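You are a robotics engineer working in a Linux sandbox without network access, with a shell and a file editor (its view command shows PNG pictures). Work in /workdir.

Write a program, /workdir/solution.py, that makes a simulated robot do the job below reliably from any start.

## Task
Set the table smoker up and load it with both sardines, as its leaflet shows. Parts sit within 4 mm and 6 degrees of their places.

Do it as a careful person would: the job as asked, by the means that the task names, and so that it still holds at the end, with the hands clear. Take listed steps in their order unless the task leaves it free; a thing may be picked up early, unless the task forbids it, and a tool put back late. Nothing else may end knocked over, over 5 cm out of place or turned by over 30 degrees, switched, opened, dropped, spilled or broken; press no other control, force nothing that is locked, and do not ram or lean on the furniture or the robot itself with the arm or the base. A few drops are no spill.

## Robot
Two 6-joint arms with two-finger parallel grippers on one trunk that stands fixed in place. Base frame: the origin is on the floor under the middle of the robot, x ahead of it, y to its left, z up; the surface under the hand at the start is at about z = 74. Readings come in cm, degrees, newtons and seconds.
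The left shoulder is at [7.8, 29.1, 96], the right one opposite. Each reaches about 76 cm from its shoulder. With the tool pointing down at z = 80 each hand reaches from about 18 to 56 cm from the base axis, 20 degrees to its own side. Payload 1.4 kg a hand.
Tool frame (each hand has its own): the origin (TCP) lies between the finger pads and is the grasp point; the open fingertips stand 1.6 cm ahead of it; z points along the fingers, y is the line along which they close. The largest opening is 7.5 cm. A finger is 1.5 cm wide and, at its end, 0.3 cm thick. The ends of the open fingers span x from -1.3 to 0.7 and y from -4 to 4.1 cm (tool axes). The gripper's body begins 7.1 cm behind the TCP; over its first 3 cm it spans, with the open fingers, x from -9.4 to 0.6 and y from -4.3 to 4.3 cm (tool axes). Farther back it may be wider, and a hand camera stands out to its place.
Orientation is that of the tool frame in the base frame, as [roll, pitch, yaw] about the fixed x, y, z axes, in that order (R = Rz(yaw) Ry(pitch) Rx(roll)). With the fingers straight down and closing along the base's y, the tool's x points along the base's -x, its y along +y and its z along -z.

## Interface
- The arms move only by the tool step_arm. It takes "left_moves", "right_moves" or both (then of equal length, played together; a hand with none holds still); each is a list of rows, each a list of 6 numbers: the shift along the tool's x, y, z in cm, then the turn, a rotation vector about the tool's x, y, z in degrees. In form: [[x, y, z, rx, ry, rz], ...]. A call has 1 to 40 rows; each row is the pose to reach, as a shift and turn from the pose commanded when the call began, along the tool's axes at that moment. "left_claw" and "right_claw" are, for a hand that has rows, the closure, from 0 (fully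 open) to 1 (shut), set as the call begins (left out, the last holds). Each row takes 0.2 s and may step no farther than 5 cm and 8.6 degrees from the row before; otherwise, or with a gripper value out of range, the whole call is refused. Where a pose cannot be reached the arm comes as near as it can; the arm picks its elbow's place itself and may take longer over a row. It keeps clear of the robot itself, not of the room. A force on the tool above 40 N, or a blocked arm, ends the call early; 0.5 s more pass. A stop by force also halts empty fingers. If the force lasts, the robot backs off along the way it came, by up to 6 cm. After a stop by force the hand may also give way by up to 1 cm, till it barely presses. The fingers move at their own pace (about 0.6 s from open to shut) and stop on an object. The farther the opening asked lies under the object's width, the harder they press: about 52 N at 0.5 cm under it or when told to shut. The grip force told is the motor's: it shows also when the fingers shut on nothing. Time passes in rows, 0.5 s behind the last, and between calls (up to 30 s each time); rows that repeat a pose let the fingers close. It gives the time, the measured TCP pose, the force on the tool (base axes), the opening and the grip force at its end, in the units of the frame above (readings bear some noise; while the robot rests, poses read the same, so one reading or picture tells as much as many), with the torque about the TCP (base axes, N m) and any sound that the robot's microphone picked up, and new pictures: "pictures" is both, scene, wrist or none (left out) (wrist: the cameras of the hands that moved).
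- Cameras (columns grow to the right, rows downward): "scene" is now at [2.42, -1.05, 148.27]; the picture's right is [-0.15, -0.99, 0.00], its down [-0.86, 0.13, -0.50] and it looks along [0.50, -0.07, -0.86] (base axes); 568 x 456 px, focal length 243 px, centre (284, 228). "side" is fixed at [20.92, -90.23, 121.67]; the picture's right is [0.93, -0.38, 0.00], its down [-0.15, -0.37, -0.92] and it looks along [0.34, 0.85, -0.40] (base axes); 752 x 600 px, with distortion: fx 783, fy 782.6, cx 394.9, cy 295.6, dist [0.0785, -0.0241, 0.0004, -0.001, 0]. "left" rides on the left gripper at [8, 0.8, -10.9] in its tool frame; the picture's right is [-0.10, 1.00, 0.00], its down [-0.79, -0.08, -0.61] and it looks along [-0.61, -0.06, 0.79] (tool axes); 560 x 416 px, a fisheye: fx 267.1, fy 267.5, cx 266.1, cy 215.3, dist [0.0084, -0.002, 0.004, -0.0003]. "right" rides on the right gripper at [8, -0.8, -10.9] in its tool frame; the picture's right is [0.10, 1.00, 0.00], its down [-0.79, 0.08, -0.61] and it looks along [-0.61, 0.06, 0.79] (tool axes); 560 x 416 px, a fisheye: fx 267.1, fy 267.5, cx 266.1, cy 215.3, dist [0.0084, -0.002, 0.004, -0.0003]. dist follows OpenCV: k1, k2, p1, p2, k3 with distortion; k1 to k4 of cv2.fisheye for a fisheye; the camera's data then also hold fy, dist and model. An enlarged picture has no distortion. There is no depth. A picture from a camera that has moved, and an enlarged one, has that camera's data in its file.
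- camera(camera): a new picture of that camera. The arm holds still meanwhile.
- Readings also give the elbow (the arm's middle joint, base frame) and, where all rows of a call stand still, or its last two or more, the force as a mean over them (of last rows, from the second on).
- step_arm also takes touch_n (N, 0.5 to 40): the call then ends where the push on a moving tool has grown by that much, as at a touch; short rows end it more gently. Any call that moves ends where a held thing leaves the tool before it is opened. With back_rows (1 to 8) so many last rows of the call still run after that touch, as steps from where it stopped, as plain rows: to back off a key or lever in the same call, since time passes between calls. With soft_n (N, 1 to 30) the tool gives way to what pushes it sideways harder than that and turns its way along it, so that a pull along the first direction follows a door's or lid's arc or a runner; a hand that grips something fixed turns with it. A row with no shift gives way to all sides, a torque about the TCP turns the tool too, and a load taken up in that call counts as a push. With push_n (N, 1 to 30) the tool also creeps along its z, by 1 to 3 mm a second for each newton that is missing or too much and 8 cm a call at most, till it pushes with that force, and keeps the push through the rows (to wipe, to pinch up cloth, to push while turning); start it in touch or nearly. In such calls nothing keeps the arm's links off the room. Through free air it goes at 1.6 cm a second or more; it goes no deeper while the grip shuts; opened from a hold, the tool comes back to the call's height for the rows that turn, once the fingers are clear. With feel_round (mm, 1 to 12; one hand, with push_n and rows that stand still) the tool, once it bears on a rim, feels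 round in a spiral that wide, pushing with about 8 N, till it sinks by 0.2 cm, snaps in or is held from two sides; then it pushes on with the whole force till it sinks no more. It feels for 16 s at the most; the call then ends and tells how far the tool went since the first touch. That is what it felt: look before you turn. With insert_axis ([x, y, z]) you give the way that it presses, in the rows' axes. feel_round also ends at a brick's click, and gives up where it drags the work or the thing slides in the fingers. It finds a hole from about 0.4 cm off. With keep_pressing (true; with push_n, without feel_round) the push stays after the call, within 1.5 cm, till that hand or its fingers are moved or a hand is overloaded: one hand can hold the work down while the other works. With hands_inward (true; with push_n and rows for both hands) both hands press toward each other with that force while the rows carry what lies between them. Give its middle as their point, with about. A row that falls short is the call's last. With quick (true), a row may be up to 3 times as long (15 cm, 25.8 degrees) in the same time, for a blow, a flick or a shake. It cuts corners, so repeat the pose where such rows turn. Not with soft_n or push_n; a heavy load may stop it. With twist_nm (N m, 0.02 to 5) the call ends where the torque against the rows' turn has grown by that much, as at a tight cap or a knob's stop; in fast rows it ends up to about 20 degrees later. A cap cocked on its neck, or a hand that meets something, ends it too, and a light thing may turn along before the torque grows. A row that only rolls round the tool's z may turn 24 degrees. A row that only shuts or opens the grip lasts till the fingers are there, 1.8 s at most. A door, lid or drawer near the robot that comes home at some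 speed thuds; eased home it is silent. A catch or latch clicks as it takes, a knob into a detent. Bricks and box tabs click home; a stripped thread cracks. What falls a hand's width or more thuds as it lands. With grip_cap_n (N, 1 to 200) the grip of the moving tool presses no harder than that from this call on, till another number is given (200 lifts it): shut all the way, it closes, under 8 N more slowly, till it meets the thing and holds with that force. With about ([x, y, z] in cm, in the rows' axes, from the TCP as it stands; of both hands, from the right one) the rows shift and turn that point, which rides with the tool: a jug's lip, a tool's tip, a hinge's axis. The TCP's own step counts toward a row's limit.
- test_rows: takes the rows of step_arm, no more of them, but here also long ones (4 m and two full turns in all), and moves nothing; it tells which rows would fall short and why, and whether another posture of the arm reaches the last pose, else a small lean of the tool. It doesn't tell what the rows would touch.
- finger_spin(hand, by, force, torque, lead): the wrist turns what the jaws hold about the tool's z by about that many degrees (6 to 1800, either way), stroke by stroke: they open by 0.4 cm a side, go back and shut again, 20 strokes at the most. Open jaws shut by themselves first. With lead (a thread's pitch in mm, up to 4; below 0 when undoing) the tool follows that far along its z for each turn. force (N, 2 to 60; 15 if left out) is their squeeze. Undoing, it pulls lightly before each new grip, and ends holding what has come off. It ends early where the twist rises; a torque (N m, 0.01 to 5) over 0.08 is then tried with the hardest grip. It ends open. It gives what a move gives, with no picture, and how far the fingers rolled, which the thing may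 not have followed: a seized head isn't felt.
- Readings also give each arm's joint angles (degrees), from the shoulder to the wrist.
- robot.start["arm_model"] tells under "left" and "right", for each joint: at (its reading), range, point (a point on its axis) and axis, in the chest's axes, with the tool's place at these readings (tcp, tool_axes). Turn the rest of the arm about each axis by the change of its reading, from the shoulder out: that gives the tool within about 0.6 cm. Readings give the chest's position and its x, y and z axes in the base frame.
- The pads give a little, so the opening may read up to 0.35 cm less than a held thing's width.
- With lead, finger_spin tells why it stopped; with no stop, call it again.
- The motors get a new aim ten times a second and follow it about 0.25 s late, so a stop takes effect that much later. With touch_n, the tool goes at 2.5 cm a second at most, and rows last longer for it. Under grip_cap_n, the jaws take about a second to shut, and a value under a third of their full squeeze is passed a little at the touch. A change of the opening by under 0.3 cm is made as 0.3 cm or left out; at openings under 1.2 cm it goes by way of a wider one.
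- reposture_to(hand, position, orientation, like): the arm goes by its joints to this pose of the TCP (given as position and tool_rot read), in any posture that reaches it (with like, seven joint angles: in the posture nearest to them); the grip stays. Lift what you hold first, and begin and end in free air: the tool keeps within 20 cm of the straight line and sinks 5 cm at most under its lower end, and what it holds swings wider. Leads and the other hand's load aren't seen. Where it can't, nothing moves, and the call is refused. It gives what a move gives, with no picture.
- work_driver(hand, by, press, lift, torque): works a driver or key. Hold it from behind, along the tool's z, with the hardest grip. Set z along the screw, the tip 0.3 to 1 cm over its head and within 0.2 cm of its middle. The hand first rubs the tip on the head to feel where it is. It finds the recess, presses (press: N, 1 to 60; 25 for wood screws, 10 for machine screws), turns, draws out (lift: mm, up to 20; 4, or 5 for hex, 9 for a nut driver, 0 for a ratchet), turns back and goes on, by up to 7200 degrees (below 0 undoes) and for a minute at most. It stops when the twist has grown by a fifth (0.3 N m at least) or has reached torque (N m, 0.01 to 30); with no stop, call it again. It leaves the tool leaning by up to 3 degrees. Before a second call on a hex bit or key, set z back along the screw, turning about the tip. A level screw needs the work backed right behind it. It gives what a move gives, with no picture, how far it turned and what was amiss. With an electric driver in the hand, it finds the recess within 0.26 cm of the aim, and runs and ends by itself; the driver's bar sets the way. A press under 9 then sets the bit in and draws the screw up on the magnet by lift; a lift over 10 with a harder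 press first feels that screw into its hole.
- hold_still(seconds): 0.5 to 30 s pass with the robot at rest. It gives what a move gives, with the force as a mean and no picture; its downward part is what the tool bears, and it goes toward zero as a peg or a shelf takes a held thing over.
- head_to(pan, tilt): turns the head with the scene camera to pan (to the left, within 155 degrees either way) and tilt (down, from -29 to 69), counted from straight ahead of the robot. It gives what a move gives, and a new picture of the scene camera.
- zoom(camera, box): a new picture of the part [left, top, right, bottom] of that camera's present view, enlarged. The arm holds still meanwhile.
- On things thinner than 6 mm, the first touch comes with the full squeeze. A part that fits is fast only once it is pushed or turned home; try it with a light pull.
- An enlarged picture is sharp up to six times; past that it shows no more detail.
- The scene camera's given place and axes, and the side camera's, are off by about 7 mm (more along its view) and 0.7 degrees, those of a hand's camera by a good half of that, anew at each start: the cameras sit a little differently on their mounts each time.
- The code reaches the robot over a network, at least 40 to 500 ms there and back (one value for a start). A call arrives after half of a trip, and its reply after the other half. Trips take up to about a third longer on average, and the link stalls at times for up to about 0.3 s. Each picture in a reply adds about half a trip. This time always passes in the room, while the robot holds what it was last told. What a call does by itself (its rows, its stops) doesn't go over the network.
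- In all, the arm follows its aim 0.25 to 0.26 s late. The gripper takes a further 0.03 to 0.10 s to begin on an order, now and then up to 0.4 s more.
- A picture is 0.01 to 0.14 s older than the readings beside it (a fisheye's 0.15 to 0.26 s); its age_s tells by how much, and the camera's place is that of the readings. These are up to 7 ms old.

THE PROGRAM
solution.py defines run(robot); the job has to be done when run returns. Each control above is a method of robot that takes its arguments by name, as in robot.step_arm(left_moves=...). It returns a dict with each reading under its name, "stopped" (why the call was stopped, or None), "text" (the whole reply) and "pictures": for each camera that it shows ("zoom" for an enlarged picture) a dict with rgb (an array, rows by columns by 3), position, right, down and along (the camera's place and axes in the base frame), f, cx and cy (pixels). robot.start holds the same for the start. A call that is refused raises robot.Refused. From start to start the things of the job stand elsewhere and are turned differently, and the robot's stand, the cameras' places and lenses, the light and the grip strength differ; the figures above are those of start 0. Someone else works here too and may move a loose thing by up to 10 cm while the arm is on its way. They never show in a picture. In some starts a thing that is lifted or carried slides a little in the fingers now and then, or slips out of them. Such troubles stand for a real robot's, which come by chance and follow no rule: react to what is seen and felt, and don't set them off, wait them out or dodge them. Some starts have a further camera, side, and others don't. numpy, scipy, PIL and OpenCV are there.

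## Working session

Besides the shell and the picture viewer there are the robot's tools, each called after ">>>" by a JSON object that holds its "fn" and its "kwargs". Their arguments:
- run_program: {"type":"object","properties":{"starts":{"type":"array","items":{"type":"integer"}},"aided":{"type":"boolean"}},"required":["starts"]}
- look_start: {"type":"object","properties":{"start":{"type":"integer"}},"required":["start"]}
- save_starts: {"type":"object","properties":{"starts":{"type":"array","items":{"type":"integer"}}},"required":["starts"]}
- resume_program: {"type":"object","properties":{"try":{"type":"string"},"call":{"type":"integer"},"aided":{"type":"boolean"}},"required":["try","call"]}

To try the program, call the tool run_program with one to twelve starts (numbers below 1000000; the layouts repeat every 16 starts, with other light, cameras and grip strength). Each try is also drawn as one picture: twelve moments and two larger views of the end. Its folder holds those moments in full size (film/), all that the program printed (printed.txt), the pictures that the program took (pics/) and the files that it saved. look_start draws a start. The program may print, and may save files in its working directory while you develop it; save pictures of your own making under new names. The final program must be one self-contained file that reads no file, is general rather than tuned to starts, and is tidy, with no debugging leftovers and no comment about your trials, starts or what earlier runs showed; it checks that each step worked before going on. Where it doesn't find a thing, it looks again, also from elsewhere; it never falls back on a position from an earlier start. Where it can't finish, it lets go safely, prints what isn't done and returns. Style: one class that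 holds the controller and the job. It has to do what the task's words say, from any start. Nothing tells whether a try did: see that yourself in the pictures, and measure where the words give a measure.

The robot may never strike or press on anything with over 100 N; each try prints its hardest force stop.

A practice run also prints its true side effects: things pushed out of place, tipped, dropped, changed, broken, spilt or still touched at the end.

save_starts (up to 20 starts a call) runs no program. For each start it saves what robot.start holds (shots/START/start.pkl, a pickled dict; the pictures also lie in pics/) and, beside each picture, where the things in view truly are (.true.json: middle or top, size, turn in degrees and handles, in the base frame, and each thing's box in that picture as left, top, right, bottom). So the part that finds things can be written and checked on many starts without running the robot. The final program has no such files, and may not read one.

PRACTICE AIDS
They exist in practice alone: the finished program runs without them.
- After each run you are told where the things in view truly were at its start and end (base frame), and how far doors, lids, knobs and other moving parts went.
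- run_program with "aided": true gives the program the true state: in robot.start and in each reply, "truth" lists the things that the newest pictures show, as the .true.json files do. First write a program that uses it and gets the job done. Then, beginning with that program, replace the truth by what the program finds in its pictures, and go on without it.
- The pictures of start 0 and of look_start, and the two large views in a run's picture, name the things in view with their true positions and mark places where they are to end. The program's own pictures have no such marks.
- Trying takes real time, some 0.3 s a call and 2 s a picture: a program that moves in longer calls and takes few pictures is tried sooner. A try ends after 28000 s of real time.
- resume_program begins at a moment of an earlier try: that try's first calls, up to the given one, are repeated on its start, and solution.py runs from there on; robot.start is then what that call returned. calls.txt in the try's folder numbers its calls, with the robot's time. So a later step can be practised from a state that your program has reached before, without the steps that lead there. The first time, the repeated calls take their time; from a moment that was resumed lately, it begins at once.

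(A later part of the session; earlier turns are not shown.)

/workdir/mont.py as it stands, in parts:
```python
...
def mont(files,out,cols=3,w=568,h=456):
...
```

View /workdir/v/a.png

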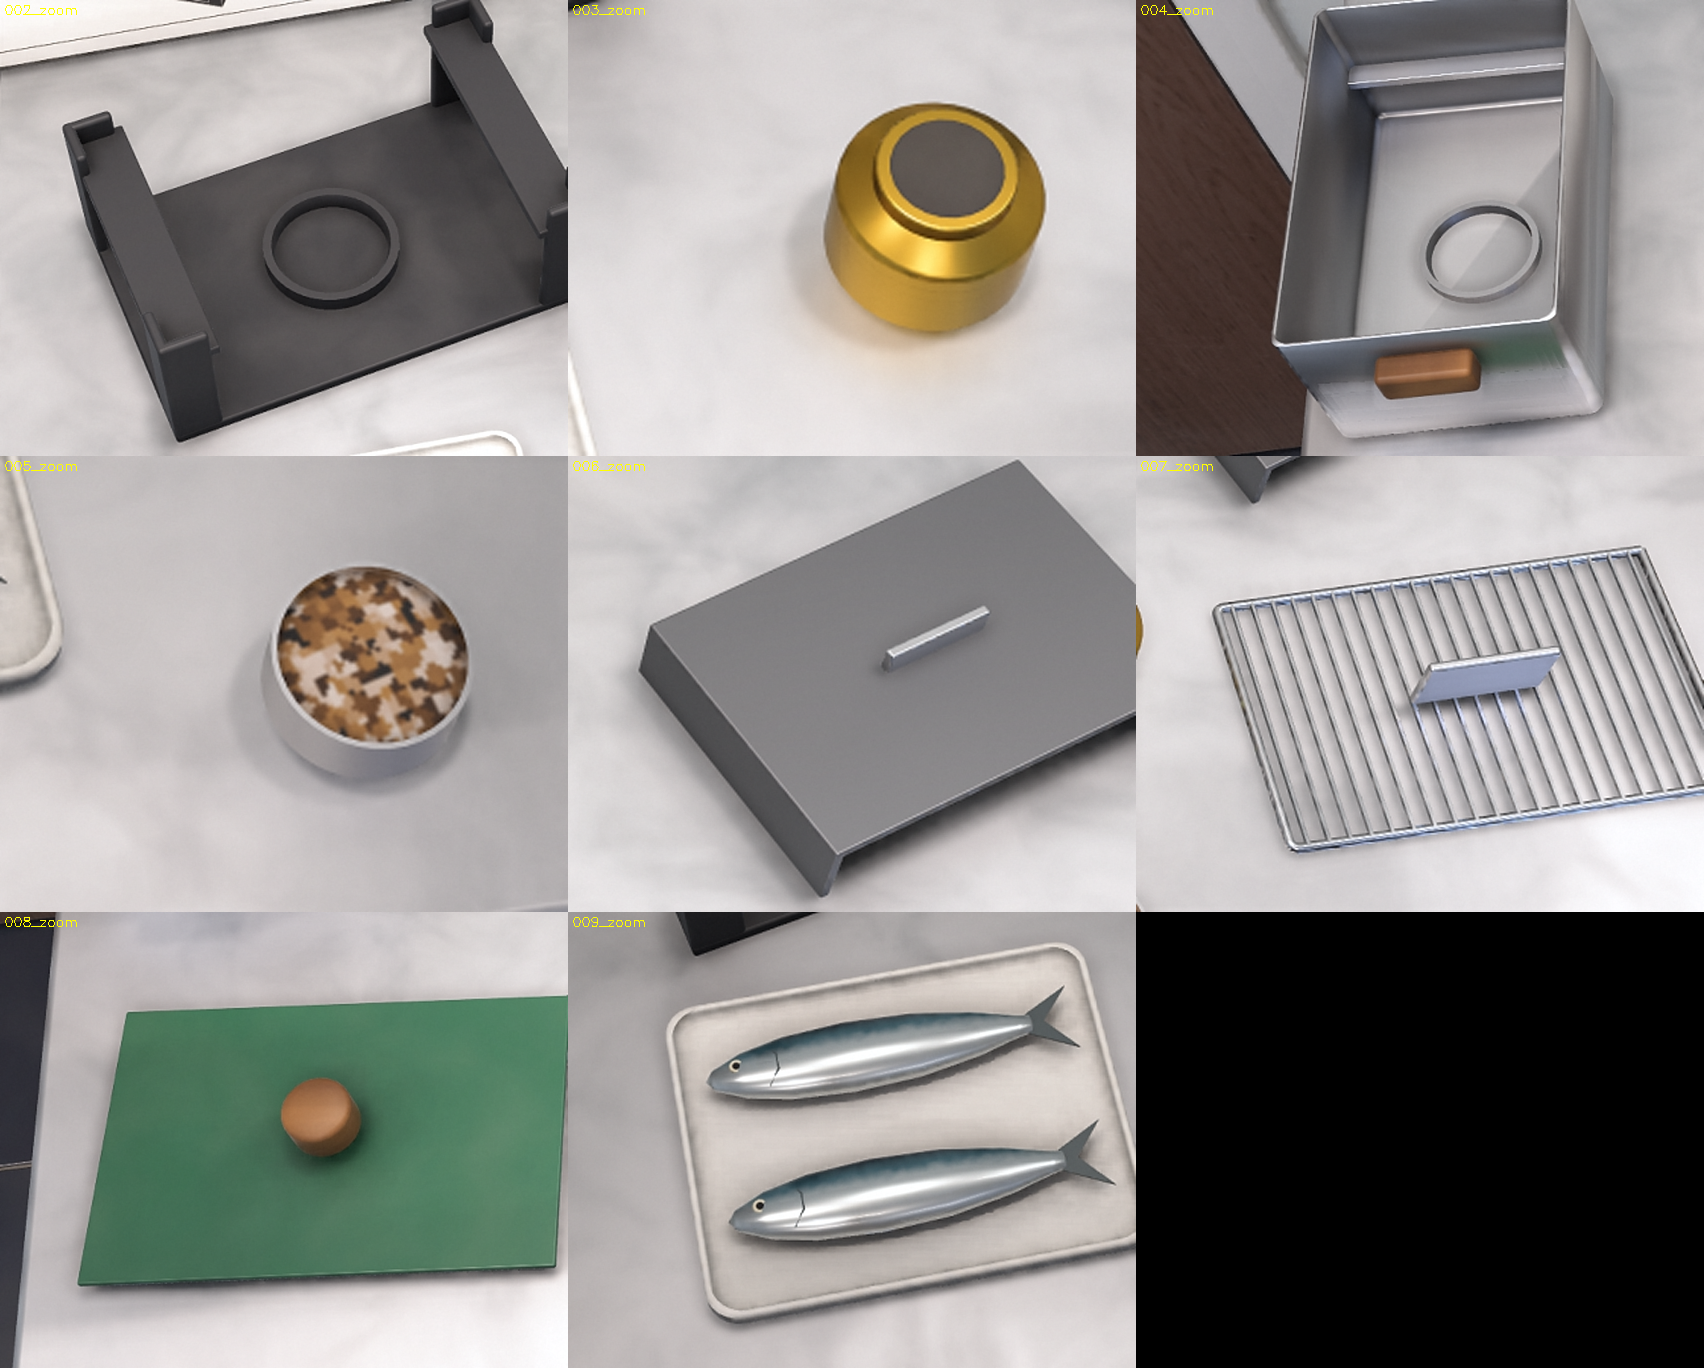

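View /workdir/v/b.png

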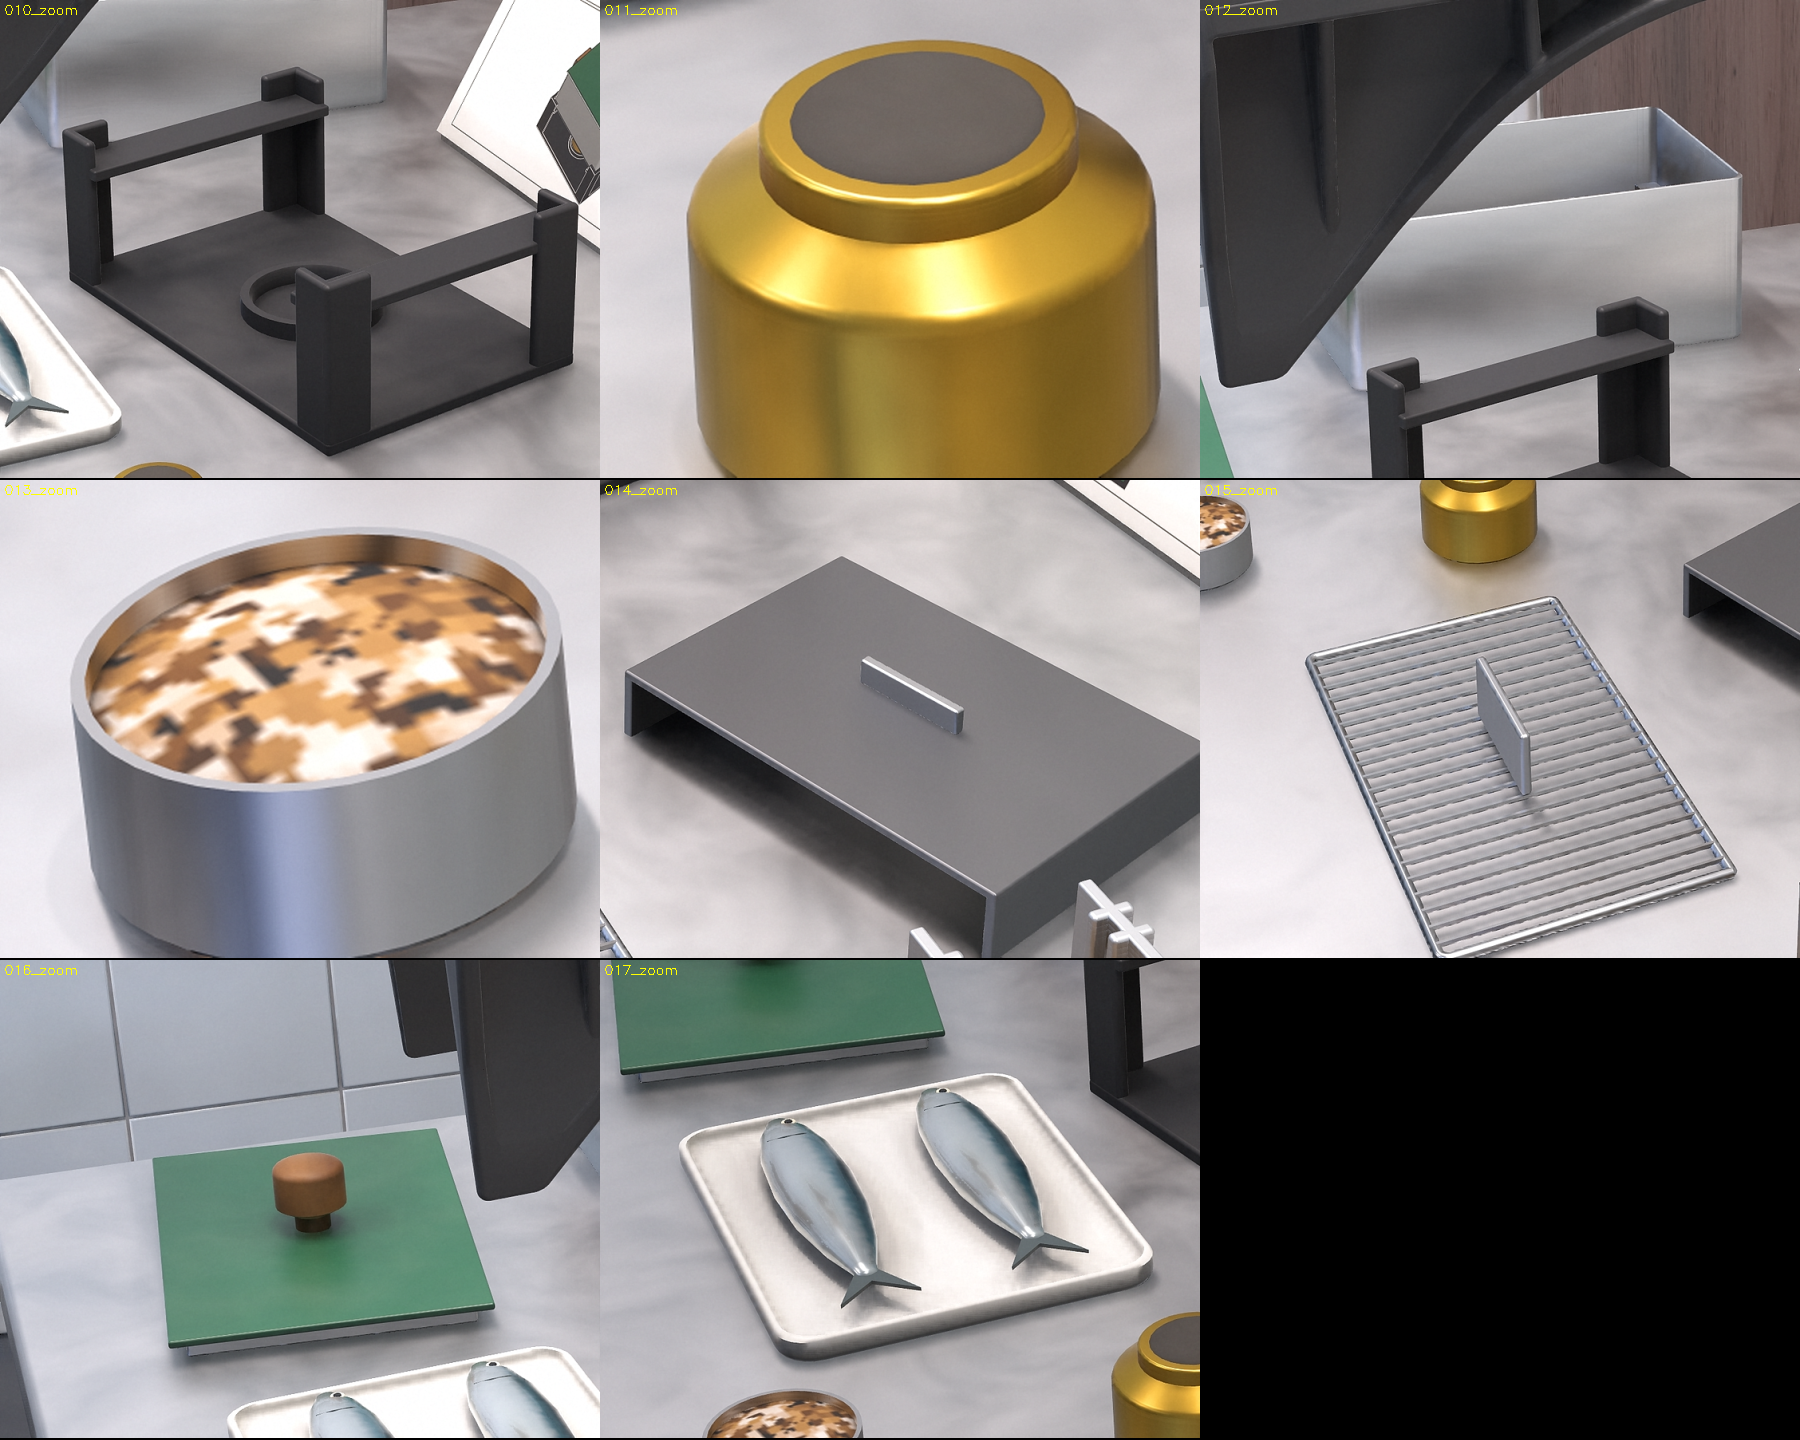

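View /workdir/v/c.png

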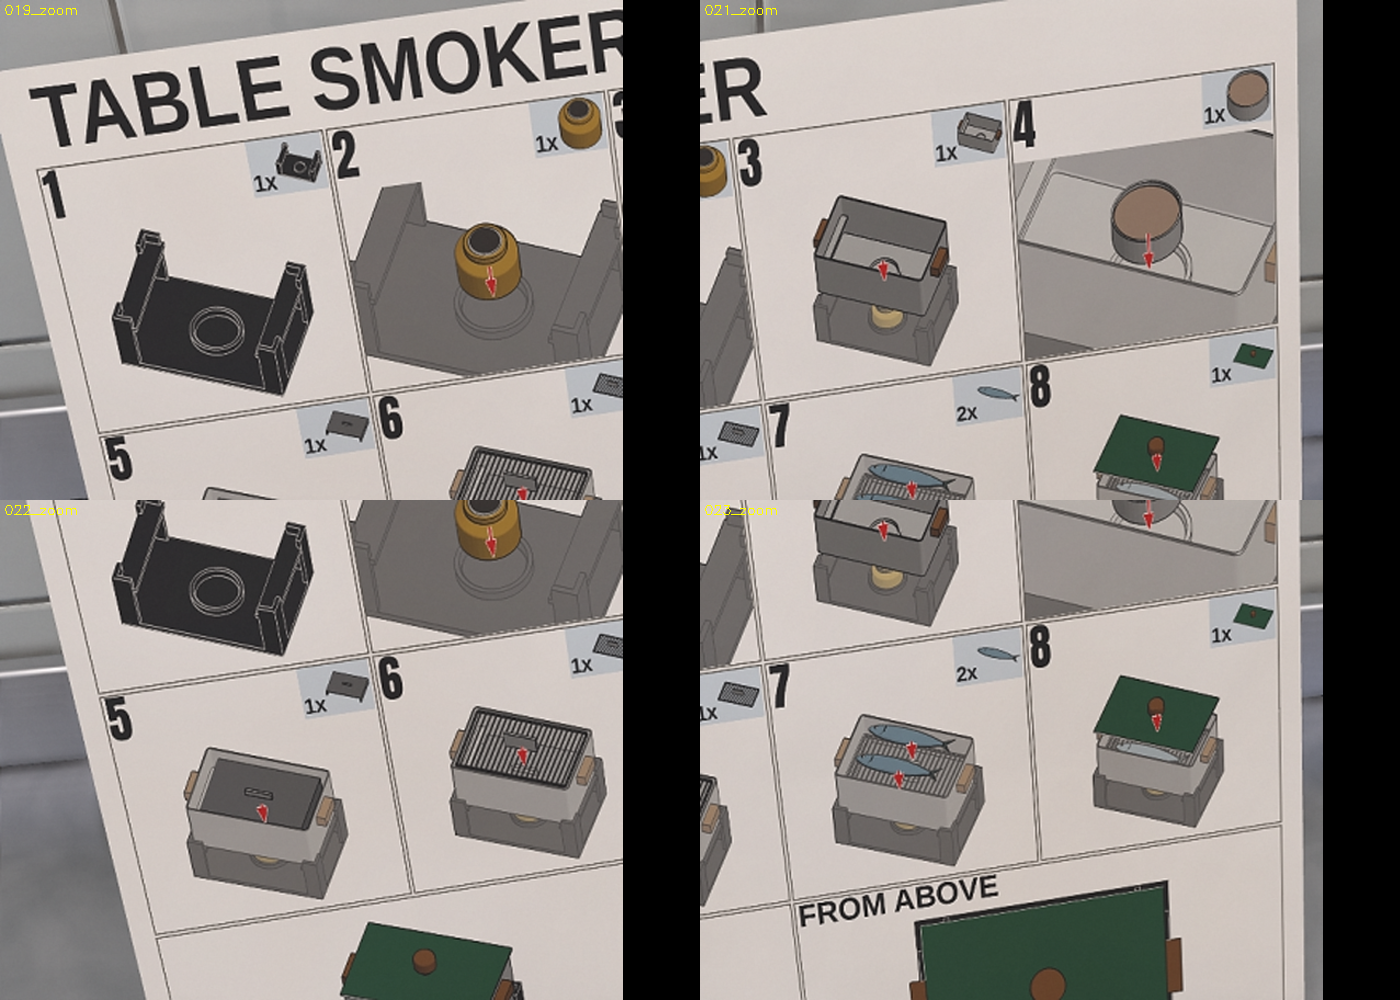

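```bash
mkdir -p /workdir/dev; cd /workdir/dev; cat > geo.py <<'E'
import numpy as np, cv2, json
from scipy.spatial.transform import Rotation

def pose(p=(0,0,0), R=None):
    T=np.eye(4); T[:3,3]=p
    if R is not None: T[:3,:3]=R
    return T
def turn(v): return cv2.Rodrigues(np.asarray(v,float).reshape(3,1))[0]
def rotvec(R): return Rotation.from_matrix(R).as_rotvec()
def flat(x,y,z,yaw): return pose((x,y,z),turn([0,0,np.radians(yaw)]))
def inv(T):
    return pose(-T[:3,:3].T@T[:3,3],T[:3,:3].T)
def apply(T,P): return np.asarray(P)@T[:3,:3].T+T[:3,3]
def nudge(T,d):
    return pose(T[:3,3]+d[:3],turn(d[3:])@T[:3,:3])
def between(A,B):
    return np.r_[B[:3,3]-A[:3,3],rotvec(B[:3,:3]@A[:3,:3].T)]
def cam_pose(c):
    R=np.array([c['right'],c['down'],c['along']],float).T
    U,_,V=np.linalg.svd(R)
    return pose(c['position'],U@V)
def project(c,P):
    P=np.asarray(P,float)
    if c.get('model')=='fisheye':
        r=np.hypot(P[...,0],P[...,1])+1e-9; a=np.arctan2(r,P[...,2]); k=c['dist']; a2=a*a
        s=a*(1+a2*(k[0]+a2*(k[1]+a2*(k[2]+a2*k[3]))))/r
        x,y=P[...,0]*s,P[...,1]*s
    else:
        z=np.maximum(P[...,2],1e-3); x,y=P[...,0]/z,P[...,1]/z
        if c.get('model')=='radial':
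            k1,k2,p1,p2,k3=c['dist']; r2=x*x+y*y; s=1+r2*(k1+r2*(k2+r2*k3))
            x,y=x*s+2*p1*x*y+p2*(r2+2*x*x),y*s+p1*(r2+2*y*y)+2*p2*x*y
    return np.stack([c['cx']+c['f']*x,c['cy']+c.get('fy',c['f'])*y],-1)-0.5
def load(path):
    c=json.load(open(path+'.json')); c['rgb']=cv2.imread(path+'.png')[...,::-1].copy(); return c
def ray(c,uv,C=None):
    C=cam_pose(c) if C is None else C
    d=np.array([(uv[0]+.5-c['cx'])/c['f'],(uv[1]+.5-c['cy'])/c.get('fy',c['f']),1.])
    if c.get('model')=='fisheye':
        t=np.hypot(d[0],d[1]); a=t; k=c['dist']
        for _ in range(10): a=t/(1+k[0]*a**2+k[1]*a**4+k[2]*a**6+k[3]*a**8)
        d=np.array([d[0]/t*np.sin(a),d[1]/t*np.sin(a),np.cos(a)])
    return C[:3,3],C[:3,:3]@d
E
cat > calib0.py <<'E'
from geo import *
from scipy.optimize import least_squares
P='/workdir/runs/002_start0/pics/'
st=flat(54.5,-3.7,74,105); dp=flat(55.8,-34.2,74,-70); lid=flat(36.6,19.3,74,-96); pan=flat(58.3,24.1,74,-1); rk=flat(38.6,-34.7,74,91)
for n,T,pts in [('002',st,[(9.8,6.4,0),(9.8,-6.4,7.4),(-9.8,6.4,0)]),('006',dp,[(-7.65,5.3,2.4),(-7.65,-5.3,0),(7.65,5.3,2.4)]),('010',st,[(-9.8,6.4,0),(9.8,6.4,0),(-9.8,-6.4,0)]),('014',dp,[(-7.65,5.3,2.4),(-7.65,-5.3,0),(7.65,-5.3,2.4)])]:
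    c=load(P+n+'_zoom'); print(n,c['f'],project(c,apply(inv(cam_pose(c))@T,pts)).round())
E
python3 calib0.py; python3 -c "import numba" ; python3 -c "import torch"; python3 -c "import matplotlib; print('mpl')"
```

```text
002 1940.5 [[139. 464.]
 [ 21. 147.]
 [541. 316.]]
006 2701.4 [[ 17. 197.]
 [184. 466.]
 [380.  35.]]
010 3009.4 [[400. 569.]
 [ 73. 347.]
 [707. 452.]]
014 3049.6 [[296.  92.]
 [ 23. 311.]
 [488. 519.]]Traceback (most recent call last):
  File "<string>", line 1, in <module>
    import numba
ModuleNotFoundError: No module named 'numba'
Traceback (most recent call last):
  File "<string>", line 1, in <module>
    import torch
ModuleNotFoundError: No module named 'torch'
Traceback (most recent call last):
  File "<string>", line 1, in <module>
    import matplotlib; print('mpl')
    ^^^^^^^^^^^^^^^^^
ModuleNotFoundError: No module named 'matplotlib'
```

```bash
cd /workdir/dev; cat > shp.py <<'E'
from geo import *
def mirrored(items, axes=(0,1)):
    out=[np.array(i,float) for i in items]
    for a in axes:
        flip=np.ones(3); flip[a]=-1
        out+= [o*flip for o in out]
    return out
def path(*pts): return [(a,b) for a,b in zip(pts[:-1],pts[1:])]
def rect(x,y,z,c=0.0): return mirrored([((x,-y+c,z),(x,y-c,z))],(0,))+mirrored([((-x+c,y,z),(x-c,y,z))],(1,))
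def block(x,y,z0,z1): return rect(x,y,z1)+rect(x,y,z0)+mirrored([((x,y,z0),(x,y,z1))])
def shape(lines=(),boxes=(),circles=(),drums=(),tubes=()):
    b=np.array(boxes,float).reshape(-1,2,3)
    return dict(lines=np.array(lines,float).reshape(-1,2,3),boxes=np.sort(b,axis=1),circles=list(circles),drums=list(drums),tubes=list(tubes))
DIM=dict(
 stand=dict(base=0.4,t=0.4,lx=2.0,ly=2.0,bar=6.3,bt=0.35,bx=7.3,by=6.3,ri=2.8,ro=3.2,rh=1.1),
 pan=dict(x=9.2,y=5.8,w=0.2,floor=0.2,lz=4.0,lt=0.4,lx=8.0,ri=2.5,ro=2.8,rh=0.8,hy=2.2,h0=5.6,h1=6.8),
 plate=dict(top=2.4,t=0.2,fx=2.0,fy=0.2),
 rack=dict(t=0.4,fx=2.4,fy=0.2,f0=0.4),
 lid=dict(z0=0.8,z1=1.1,kr=1.3,k0=2.1,k1=3.6,lx=8.7,ly=5.3),
 burner=dict(h=2.4,nr=1.65,n0=3.0,wr=1.35),
 cup=dict(ri=2.1,fill=1.7))
def build(name,d):
    g=type('d',(),d)
    if name=='stand':
        X,Y,H=9.8,6.4,7.4
        top=path((X-g.lx,Y,H),(X,Y,H),(X,Y-g.ly,H))+path((X-g.lx,Y-g.t,H),(X-g.t,Y-g.t,H),(X-g.t,Y-g.ly,H))
        ups=[((X,Y,0),(X,Y,H)),((X-g.lx,Y,g.base),(X-g.lx,Y,H)),((X,Y-g.ly,g.base),(X,Y-g.ly,H)),((X-g.lx,Y-g.t,g.base),(X-g.lx,Y-g.t,H)),((X-g.t,Y-g.ly,g.base),(X-g.t,Y-g.ly,H))]
        bars=[((g.bx,-g.by,g.bar),(g.bx,g.by,g.bar)),((g.bx,-g.by,g.bar-g.bt),(g.bx,g.by,g.bar-g.bt)),((X-g.t,-Y+g.ly,g.bar),(X-g.t,Y-g.ly,g.bar)),((X-g.t,-Y+g.ly,g.bar-g.bt),(X-g.t,Y-g.ly,g.bar-g.bt))]
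        base=mirrored([((-X+g.lx,Y,g.base),(X-g.lx,Y,g.base))],(1,))+mirrored([((X,-Y+g.ly,g.base),(X,Y-g.ly,g.base))],(0,))
        return shape(rect(X,Y,0)+base+mirrored(top+ups)+mirrored(bars,(0,)),
            [((-X,-Y,0),(X,Y,g.base))]+mirrored([((X-g.lx,Y-g.t,0),(X,Y,H)),((X-g.t,Y-g.ly,0),(X,Y,H))])+mirrored([((g.bx,-g.by,g.bar-g.bt),(X-g.t,g.by,g.bar))],(0,)),
            circles=[(g.ri,g.rh),(g.ro,g.rh),(g.ri,g.base),(g.ro,g.base)],tubes=[(g.ri,g.ro,0,g.rh)])
    if name=='pan':
        H=7.8; xi,yi=g.x-g.w,g.y-g.w
        ledge=[((g.lx,-yi,g.lz),(g.lx,yi,g.lz)),((g.lx,-yi,g.lz-g.lt),(g.lx,yi,g.lz-g.lt)),((xi,-yi,g.lz),(xi,yi,g.lz))]
        hd=path((g.x,g.hy,g.h1),(10.6,g.hy,g.h1),(10.6,-g.hy,g.h1),(g.x,-g.hy,g.h1),(g.x,g.hy,g.h1))+path((g.x,g.hy,g.h0),(10.6,g.hy,g.h0),(10.6,-g.hy,g.h0),(g.x,-g.hy,g.h0))
        return shape(rect(g.x,g.y,H,.4)+rect(xi,yi,H,.4)+rect(g.x,g.y,0,.4)+rect(xi,yi,g.floor,.4)+mirrored([((g.x-.08,g.y-.08,0),(g.x-.08,g.y-.08,H))])+mirrored(ledge+hd,(0,)),
            [((-g.x,-g.y,0),(g.x,g.y,g.floor))]+mirrored([((xi,-yi,0),(g.x,yi,H)),((g.lx,-yi,g.lz-g.lt),(xi,yi,g.lz)),((g.x,-g.hy,g.h0),(10.6,g.hy,g.h1))],(0,))+mirrored([((-xi,yi,0),(xi,g.y,H))],(1,)),
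            circles=[(g.ri,g.rh),(g.ro,g.rh),(g.ri,g.floor),(g.ro,g.floor)],tubes=[(g.ri,g.ro,0,g.rh)])
    if name=='plate':
        X,Y=7.65,5.3
        return shape(rect(X,Y,g.top)+mirrored([((X,-Y,0),(X,Y,0))],(0,))+mirrored([((X,Y,0),(X,Y,g.top)),((X-g.t,Y,0),(X-g.t,Y,g.top-g.t))])+mirrored([((-X+g.t,Y,g.top-g.t),(X-g.t,Y,g.top-g.t))],(1,))+block(g.fx,g.fy,g.top,3.4),
            [((-X,-Y,g.top-g.t),(X,Y,g.top)),((-g.fx,-g.fy,g.top),(g.fx,g.fy,3.4))]+mirrored([((X-g.t,-Y,0),(X,Y,g.top))],(0,)))
    if name=='rack':
        X,Y=8.7,5.3
        return shape(rect(X,Y,g.t/2,.3)+rect(X-g.t,Y-g.t,g.t/2,.3)+block(g.fx,g.fy,g.f0,3.0),[((-g.fx,-g.fy,g.f0),(g.fx,g.fy,3.0))])
    if name=='lid':
        X,Y=9.4,6.0
        return shape(rect(X,Y,g.z1)+rect(X,Y,g.z0)+rect(g.lx,g.ly,0),[((-X,-Y,g.z0),(X,Y,g.z1)),((-g.lx,-g.ly,0),(g.lx,g.ly,g.z0))],circles=[(g.kr,g.k0),(g.kr,g.k1)],drums=[(g.kr,g.k0,g.k1)],tubes=[(0,g.kr,g.k0,g.k1)])
    if name=='burner':
        return shape(circles=[(2.5,0),(2.5,g.h),(g.nr,g.n0),(g.nr,3.6),(g.wr,3.6)],drums=[(2.5,0,g.h),(g.nr,g.n0,3.6)],tubes=[(0,2.5,0,g.h),(0,g.nr,0,3.6)])
    if name=='cup':
        return shape(circles=[(2.25,0),(2.25,2),(g.ri,2),(g.ri,g.fill)],drums=[(2.25,0,2)],tubes=[(0,2.25,0,g.fill),(g.ri,2.25,0,2)])
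def outline(sh,eye,step):
    """points, directions and edge numbers in the shape's frame"""
    lines=list(sh['lines'])
    for r,z0,z1 in sh['drums']:
        d=np.hypot(eye[0],eye[1])
        if d>1.05*r:
            for s in (-1,1):
                a=np.arctan2(eye[1],eye[0])+s*np.arccos(r/d)
                lines.append(np.array([[r*np.cos(a),r*np.sin(a),z0],[r*np.cos(a),r*np.sin(a),z1]]))
    P,D,E=[],[],[]
    for k,(a,b) in enumerate(lines):
        L=np.linalg.norm(b-a); n=max(1,int(L/step)); t=(np.arange(n)+.5)/n
        P.append(a+t[:,None]*(b-a)); D.append(np.tile((b-a)/L,(n,1))); E.append(np.full(n,k))
    for k,(r,z) in enumerate(sh['circles']):
        n=max(16,int(2*np.pi*r/step)); a=(np.arange(n)+.5)*2*np.pi/n
        P.append(np.c_[r*np.cos(a),r*np.sin(a),np.full(n,z)]); D.append(np.c_[-np.sin(a),np.cos(a),0*a]); E.append(len(lines)+4*k+np.arange(n)*4//n)
    return np.vstack(P),np.vstack(D),np.concatenate(E)
def hidden(sh,P,eye,grow=-0.02):
    d=eye-P; d=np.where(np.abs(d)<1e-9,1e-9,d); out=np.zeros(len(P),bool)
    if len(sh['boxes']):
        a=(sh['boxes'][:,0]-grow-P[:,None])/d[:,None]; b=(sh['boxes'][:,1]+grow-P[:,None])/d[:,None]
        out|=(np.maximum(np.minimum(a,b).max(2),0)<np.minimum(np.maximum(a,b).min(2),1)).any(1)
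    for ri,ro,z0,z1 in sh['tubes']:
        a=(z0-grow-P[:,2])/d[:,2]; b=(z1+grow-P[:,2])/d[:,2]
        t0=np.maximum(np.minimum(a,b),0); t1=np.minimum(np.maximum(a,b),1)
        tm=np.clip(-(P[:,:2]*d[:,:2]).sum(1)/(d[:,:2]**2).sum(1),t0,t1)
        r=[np.linalg.norm(P[:,:2]+t[:,None]*d[:,:2],axis=1) for t in (t0,t1,tm)]
        out|=(t0<t1)&(r[2]<ro+grow)&(np.maximum(r[0],r[1])>(ri-grow if ri else -1))
    return out
def samples(c,sh,T,step=0.25,others=()):
    eye=inv(T)[:3,3]
    P,D,E=outline(sh,eye,step)
    ok=~hidden(sh,P,eye)
    Q=apply(T,P)
    for s2,T2,gr in others:
        I=inv(T2); ok&=~hidden(s2,apply(I,Q),I[:3,3],gr)
    u=project(c,Q); h,w=c['rgb'].shape[:2]
    ok&=(u[:,0]>2)&(u[:,0]<w-3)&(u[:,1]>2)&(u[:,1]<h-3)&(Q[:,2]>1)
    return P[ok],D[ok],E[ok]
def draw(c,items,scale=2,step=0.25,im=None):
    if im is None: im=cv2.resize(c['rgb'][...,::-1],None,fx=scale,fy=scale,interpolation=cv2.INTER_CUBIC)
    for sh,T in items:
        P,D,E=samples(c,sh,T,step)
        for u in (project(c,apply(T,P))+.5)*scale-.5:
            cv2.circle(im,(int(round(u[0]*16)),int(round(u[1]*16))),12,(0,0,255),-1,cv2.LINE_AA,4)
    return im
E
cat > calib0.py <<'E'
from shp import *
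from scipy.optimize import minimize
from scipy.ndimage import map_coordinates
import pickle,sys
sys.path.insert(0,'..'); from mont import mont
P='/workdir/runs/002_start0/pics/'
TP=dict(stand=flat(54.5,-3.7,74,105),plate=flat(55.8,-34.2,74,-70),lid=flat(36.6,19.3,74,-96),pan=flat(58.3,24.1,74,-1),rack=flat(38.6,-34.7,74,91),burner=flat(42.4,-20,74,0),cup=flat(30.6,-17.7,74,0))
VIEWS=dict(stand=['002','010'],burner=['003','011'],pan=['004','012'],cup=['005','013'],plate=['006','014'],rack=['007','015'],lid=['008','016'])
C={n:load(P+n+'_zoom') for v in VIEWS.values() for n in v}
def grads(c,s):
    key=('g',s)
    if key not in c:
        L=cv2.GaussianBlur(np.log(c['rgb'].astype(np.float32)+25),(0,0),s)
        gx=cv2.Sobel(L,-1,1,0)/8*s; gy=cv2.Sobel(L,-1,0,1)/8*s
        c[key]=[(gx*gx).mean(2),(gx*gy).mean(2),(gy*gy).mean(2)]
    return c[key]
def score(c,Pt,D,T,s,k=0.02):
    Q=apply(T,Pt); u=project(c,Q); t=project(c,apply(T,Pt+.01*D))-u; t/=np.linalg.norm(t,axis=1)[:,None]+1e-12
    a,b,d=[map_coordinates(g,u.T[::-1],order=1) for g in grads(c,s)]
    nn=a*t[:,1]**2-2*b*t[:,0]*t[:,1]+d*t[:,0]**2
    g=np.sqrt(np.maximum(2*nn-(a+d),0))
    return (g/(g+k))
if __name__=='__main__':
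  cams=[]
  for i in range(2):
    C0=cam_pose(C[VIEWS['stand'][i]]); x=np.zeros(6)
    piv=pose((45,-10,76))
    def cam(x): return nudge(piv,x*[1,1,1,.02,.02,.02])@inv(piv)@C0
    for s in (16,10,6,3,1.5):
        S={n:samples(C[v[i]],build(n,DIM[n]),inv(cam(x))@TP[n]) for n,v in VIEWS.items()}
        f=lambda x:-sum(score(C[v[i]],S[n][0],S[n][1],inv(cam(x))@TP[n],s).sum() for n,v in VIEWS.items())
        best=None
        for x0 in ([x] if s<16 else [np.array([a,b,0,0,0,0.]) for a in(-1,0,1) for b in (-1,0,1)]):
            r=minimize(f,x0,method='Nelder-Mead',options=dict(initial_simplex=x0+np.vstack([np.zeros(6),np.eye(6)*s/30]),xatol=.005,fatol=.05))
            if best is None or r.fun<best.fun: best=r
        x=best.x; print(i,s,x.round(2),best.fun)
    cams.append(cam(x)); print(between(C0,cam(x)).round(3))
  pickle.dump(cams,open('cams0.pkl','wb'))
  mont([draw(C[v[i]],[(build(n,DIM[n]),inv(cams[i])@TP[n])],1.5) for n,v in VIEWS.items() if n in('stand','pan','plate') for i in range(2)],'/workdir/v/a.png',2,760,600)
E
time python3 calib0.py
```

```text
0 16 [ 0.02  1.59 -0.99  0.44  0.85  0.3 ] -2764.007947125194
0 10 [ 0.04  1.76 -1.04  0.33  1.01  0.24] -2875.208121799741
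0 6 [ 0.04  1.82 -1.02  0.35  0.99  0.3 ] -2912.536978353984
0 3 [-0.01  1.82 -0.99  0.49  0.87  0.37] -2876.43770227288
0 1.5 [ 0.08  1.83 -1.16  0.44  0.95  0.44] -2703.5601657162574
[ 1.381  0.826 -0.292  0.009  0.019  0.009]
1 16 [-0.12  0.28  0.17  0.1  -0.11  0.21] -2614.495248847953
1 10 [-0.24  0.32  0.13  0.12  0.04  0.25] -2633.2254964504623
1 6 [-0.27  0.24  0.17  0.15  0.11  0.37] -2606.4443638584025
1 3 [-0.31  0.08  0.19  0.18  0.37  0.39] -2566.7208875835263
1 1.5 [-0.32  0.06  0.2   0.19  0.41  0.42] -2291.3329840216193
[ 0.737 -0.313  0.092  0.004  0.008  0.008]
real	0m30.114s
user	0m28.696s
sys	0m0.599s
```

View /workdir/v/a.png

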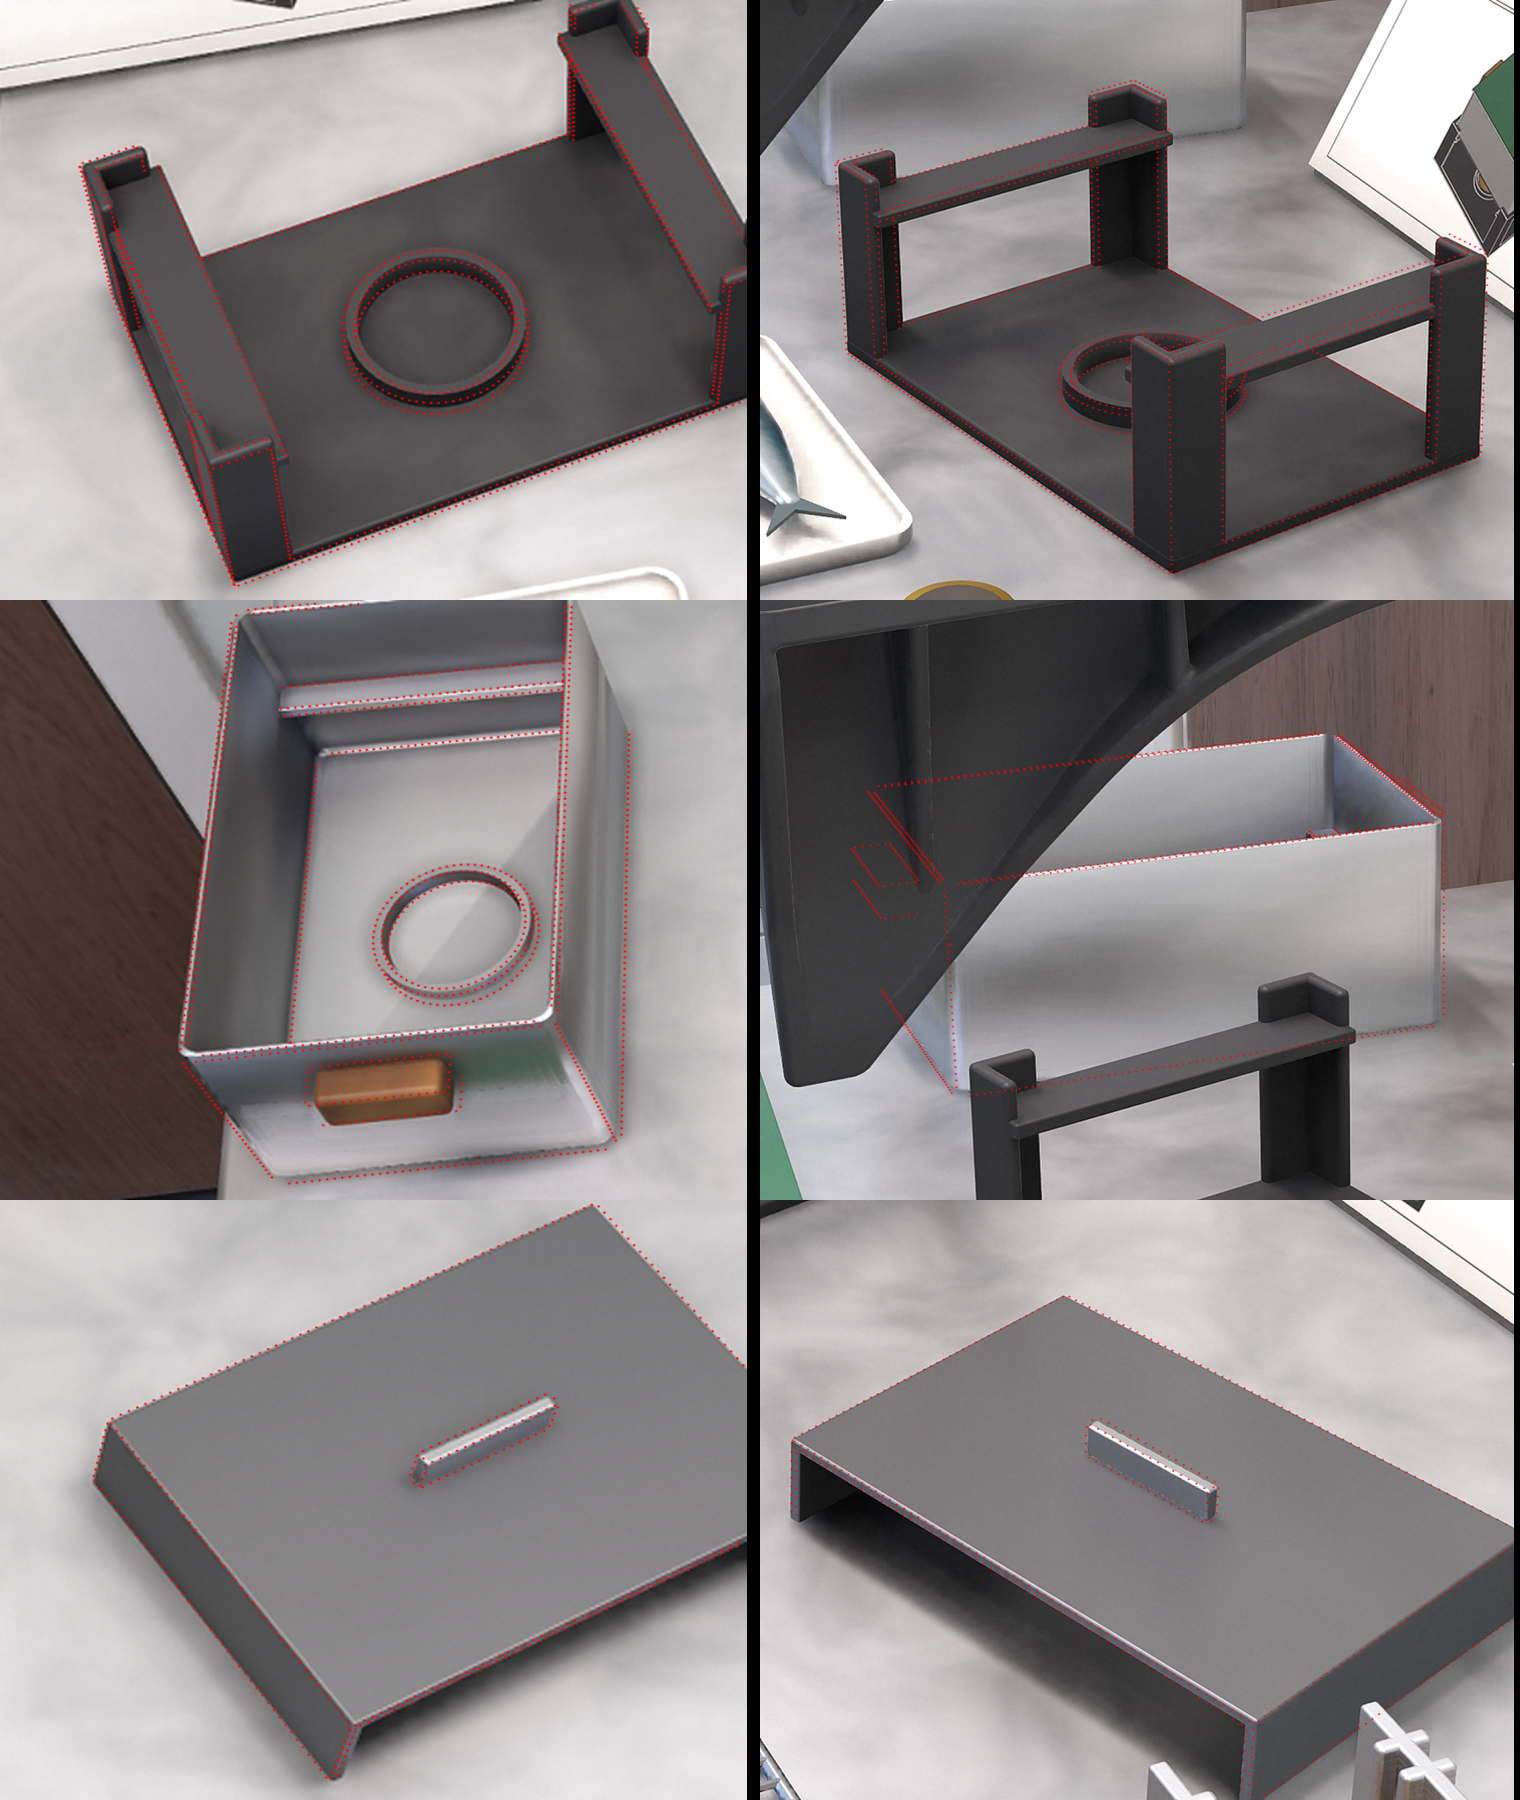

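```bash
cd /workdir/dev; cat > arm.py <<'E'
from geo import *
import pickle
DOWN=np.diag([-1.,1,-1])
def tool(p,az=180,lean=0,roll=0):
    """az: where tool x (camera side) points; lean: hand leans towards camera side"""
    return pose(p,turn([0,0,np.radians(az-180)])@DOWN@turn([0,-np.radians(lean),0])@turn([np.radians(roll),0,0]))
def joints(side,T):
    T=np.asarray(T); R=T[...,:3,:3]; z=R[...,2]; x=R[...,0]
    W=T[...,:3,3]-4.44*x-16.6*z-[6,30 if side=='left' else -30,96]
    r=np.hypot(W[...,0],W[...,1]); e=np.stack([W[...,0]/r,W[...,1]/r,0*r],-1); s=np.stack([-e[...,1],e[...,0],0*r],-1)
    pitch=np.arctan2((z*e).sum(-1),z[...,2])%(2*np.pi)
    out=np.arcsin((z*s).sum(-1))
    a=r-2-7.39*np.sin(pitch); b=W[...,2]-7.39*np.cos(pitch); d=np.hypot(a,b)
    bend=np.arccos(np.clip((d*d-26.4**2-25.22**2)/(2*26.4*25.22),-1,1))
    sh=np.arctan2(a,b)-np.arctan2(25.22*np.sin(bend),26.4+25.22*np.cos(bend))
    x0=e*np.cos(pitch)[...,None]-np.array([0,0,1.])*np.sin(pitch)[...,None]
    roll=np.arctan2((np.cross(x0,x)*z).sum(-1),(x0*x).sum(-1))
    el=np.degrees(bend)+13.74
    return np.stack([np.degrees(np.arctan2(W[...,1],W[...,0])),np.degrees(sh),el,np.degrees(pitch-sh)-el,np.degrees(out),np.degrees(roll),d],-1)
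class Rig:
    def __init__(s,robot):
        s.r=robot; s.last=robot.start; s.log=[]; s.T={}; s.take(robot.start,'start')
    def take(s,r,tag=''):
        s.last=r
        for h in('left','right'):
            if h+'_position' in r: s.T[h]=pose(r[h+'_position'],Rotation.from_euler('xyz',r[h+'_tool_rot'],degrees=True).as_matrix())
        s.log.append(dict(r,tag=tag,T=dict(s.T)))
        return r
    def rows(s,A,B,v=2.5,w=6,n=1):
        D=inv(A)@B; rv=np.degrees(rotvec(D[:3,:3]))
        n=max(n,int(np.ceil(max(np.linalg.norm(D[:3,3])/v,np.linalg.norm(rv)/w))))
        return [list(np.r_[D[:3,3],rv]*(i+1)/n) for i in range(n)]
    def go(s,h,B,tag='',v=2.5,w=6,hold=1,**k):
        rows=s.rows(s.T[h],B,v,w); rows+=[rows[-1]]*hold
        r=s.take(s.r.step_arm(**{h+'_moves':rows},**k),tag)
        e=between(B,s.T[h])
        print(tag,h,'err',e[:3].round(2),np.degrees(e[3:]).round(1),'F',r[h+'_wrist_force'],r['stopped'],[v for k,v in r.items() if 'reach' in k])
        return r
    def save(s): pickle.dump(s.log,open('log.pkl','wb'))
if __name__=='__main__':
    d=pickle.load(open('/workdir/shots/0/start.pkl','rb'))
    for h in('left','right'):
        T=pose(d[h+'_position'],Rotation.from_euler('xyz',d[h+'_tool_rot'],degrees=True).as_matrix())
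        print(joints(h,T).round(1),d[h+'_joint angles'])
    print(tool((0,0,0),180,30).round(2))
E
python3 arm.py
cd ..; cat > solution.py <<'E'
import sys; sys.path.insert(0,'/workdir/dev')
from arm import *
def run(robot):
    g=Rig(robot)
    def zoomat(cam,c,P,h,tag):
        Q=apply(inv(cam_pose(c)),P); u=project(c,Q); H,W=c['rgb'].shape[:2]
        h=h*c['f']/np.linalg.norm(Q); k=H/W
        box=[int(max(0,u[0]-h)),int(max(0,u[1]-h*k)),int(min(W,u[0]+h)),int(min(H,u[1]+h*k))]
        try: g.take(robot.zoom(camera=cam,box=box),tag)
        except Exception as e: print(tag,e)
    side=robot.start['pictures']['side']
    g.go('left',tool((28,38,97),180),'park')
    for az,claw in((158,0),(158,1),(248,0),(248,1)):
        g.go('right',tool((40,-15,88),az),'grip',right_claw=claw,hold=4,pictures='wrist')
        zoomat('side',side,apply(g.T['right'],(-3,0,-3)),9,'gripside')
        if claw==0: zoomat('side',side,apply(g.T['right'],(-1,0,-11)),22,'gripsidewide')
    g.go('right',tool((40,-15,88),180),'open',right_claw=0,hold=3)
    for name,P,poses in [('stand',(54.5,-3.7,77),[((52,-6,92),200,10),((50,-10,90),240,20),((47,-4,88),170,15)]),
                    ('plate',(55.8,-34.2,76),[((55,-34,90),200,15),((54,-34,85),260,25),((52,-32,86),130,15)]),
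                    ('rack',(38.6,-34.7,75),[((39,-34,88),180,0),((39,-34,84),250,10),((39,-34,86),110,0)]),
                    ('burner',(42.4,-20,76),[((42,-20,85),190,0),((41,-20,83),200,30)]),
                    ('cup',(30.6,-17.7,75),[((32,-17,84),200,0)]),
                    ('fish',(37.5,-3,75),[((39,-3,86),200,0),((38,-3,84),270,10)])]:
        for p,az,le in poses:
            T=tool(p,az,le); print(joints('right',T).round())
            r=g.go('right',T,name,hold=3,pictures='wrist')
            zoomat('right',r['pictures']['right'],P,5 if name in('burner','cup') else 12,name+'z')
    # small steps
    T=tool((42,-18,90),200,0); g.go('right',T,'base',hold=2)
    for ax in range(6):
        for sgn in(1,1,1,1,-1,-1,-1,-1,-1,-1):
            row=[0]*6; row[ax]=sgn*(0.1 if ax<3 else 0.5); A=g.T['right']
            r=g.take(robot.step_arm(right_moves=[row]),'small'); D=inv(A)@g.T['right']
            print('step',ax,sgn,D[:3,3].round(2),np.degrees(rotvec(D[:3,:3])).round(1),r['right_wrist_force'])
    g.go('right',tool((30,-38,97),180),'park')
    for name,P,poses in [('pan',(58.3,24.1,78),[((54,24,94),180,10),((55,24,90),180,20),((54,22,92),120,15),((54,26,92),240,25)]),
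                    ('lid',(36.6,19.3,76),[((38,19,90),180,0),((37,19,84),110,10),((36,19,83),170,35)]),
                    ('stand',(54.5,-3.7,77),[((50,2,92),140,15),((51,3,90),105,25)])]:
        for p,az,le in poses:
            T=tool(p,az,le); print(joints('left',T).round())
            r=g.go('left',T,name,hold=3,pictures='wrist')
            zoomat('left',r['pictures']['left'],P,12,name+'z')
    g.save()
E
```

```text
[-27.5  10.1  89.3  80.5  -0.6 -27.2  40.8] [27.6, 10.0, 0.0, 89.3, 80.5, 89.4, 27.3]
[33.4 19.6 84.  76.   0.6 32.9 42.2] [33.4, 19.5, 0.0, 84.1, 76.1, 89.3, 33.0]
[[-0.87  0.    0.5   0.  ]
 [ 0.    1.    0.    0.  ]
 [-0.5   0.   -0.87  0.  ]
 [ 0.    0.    0.    1.  ]]
```

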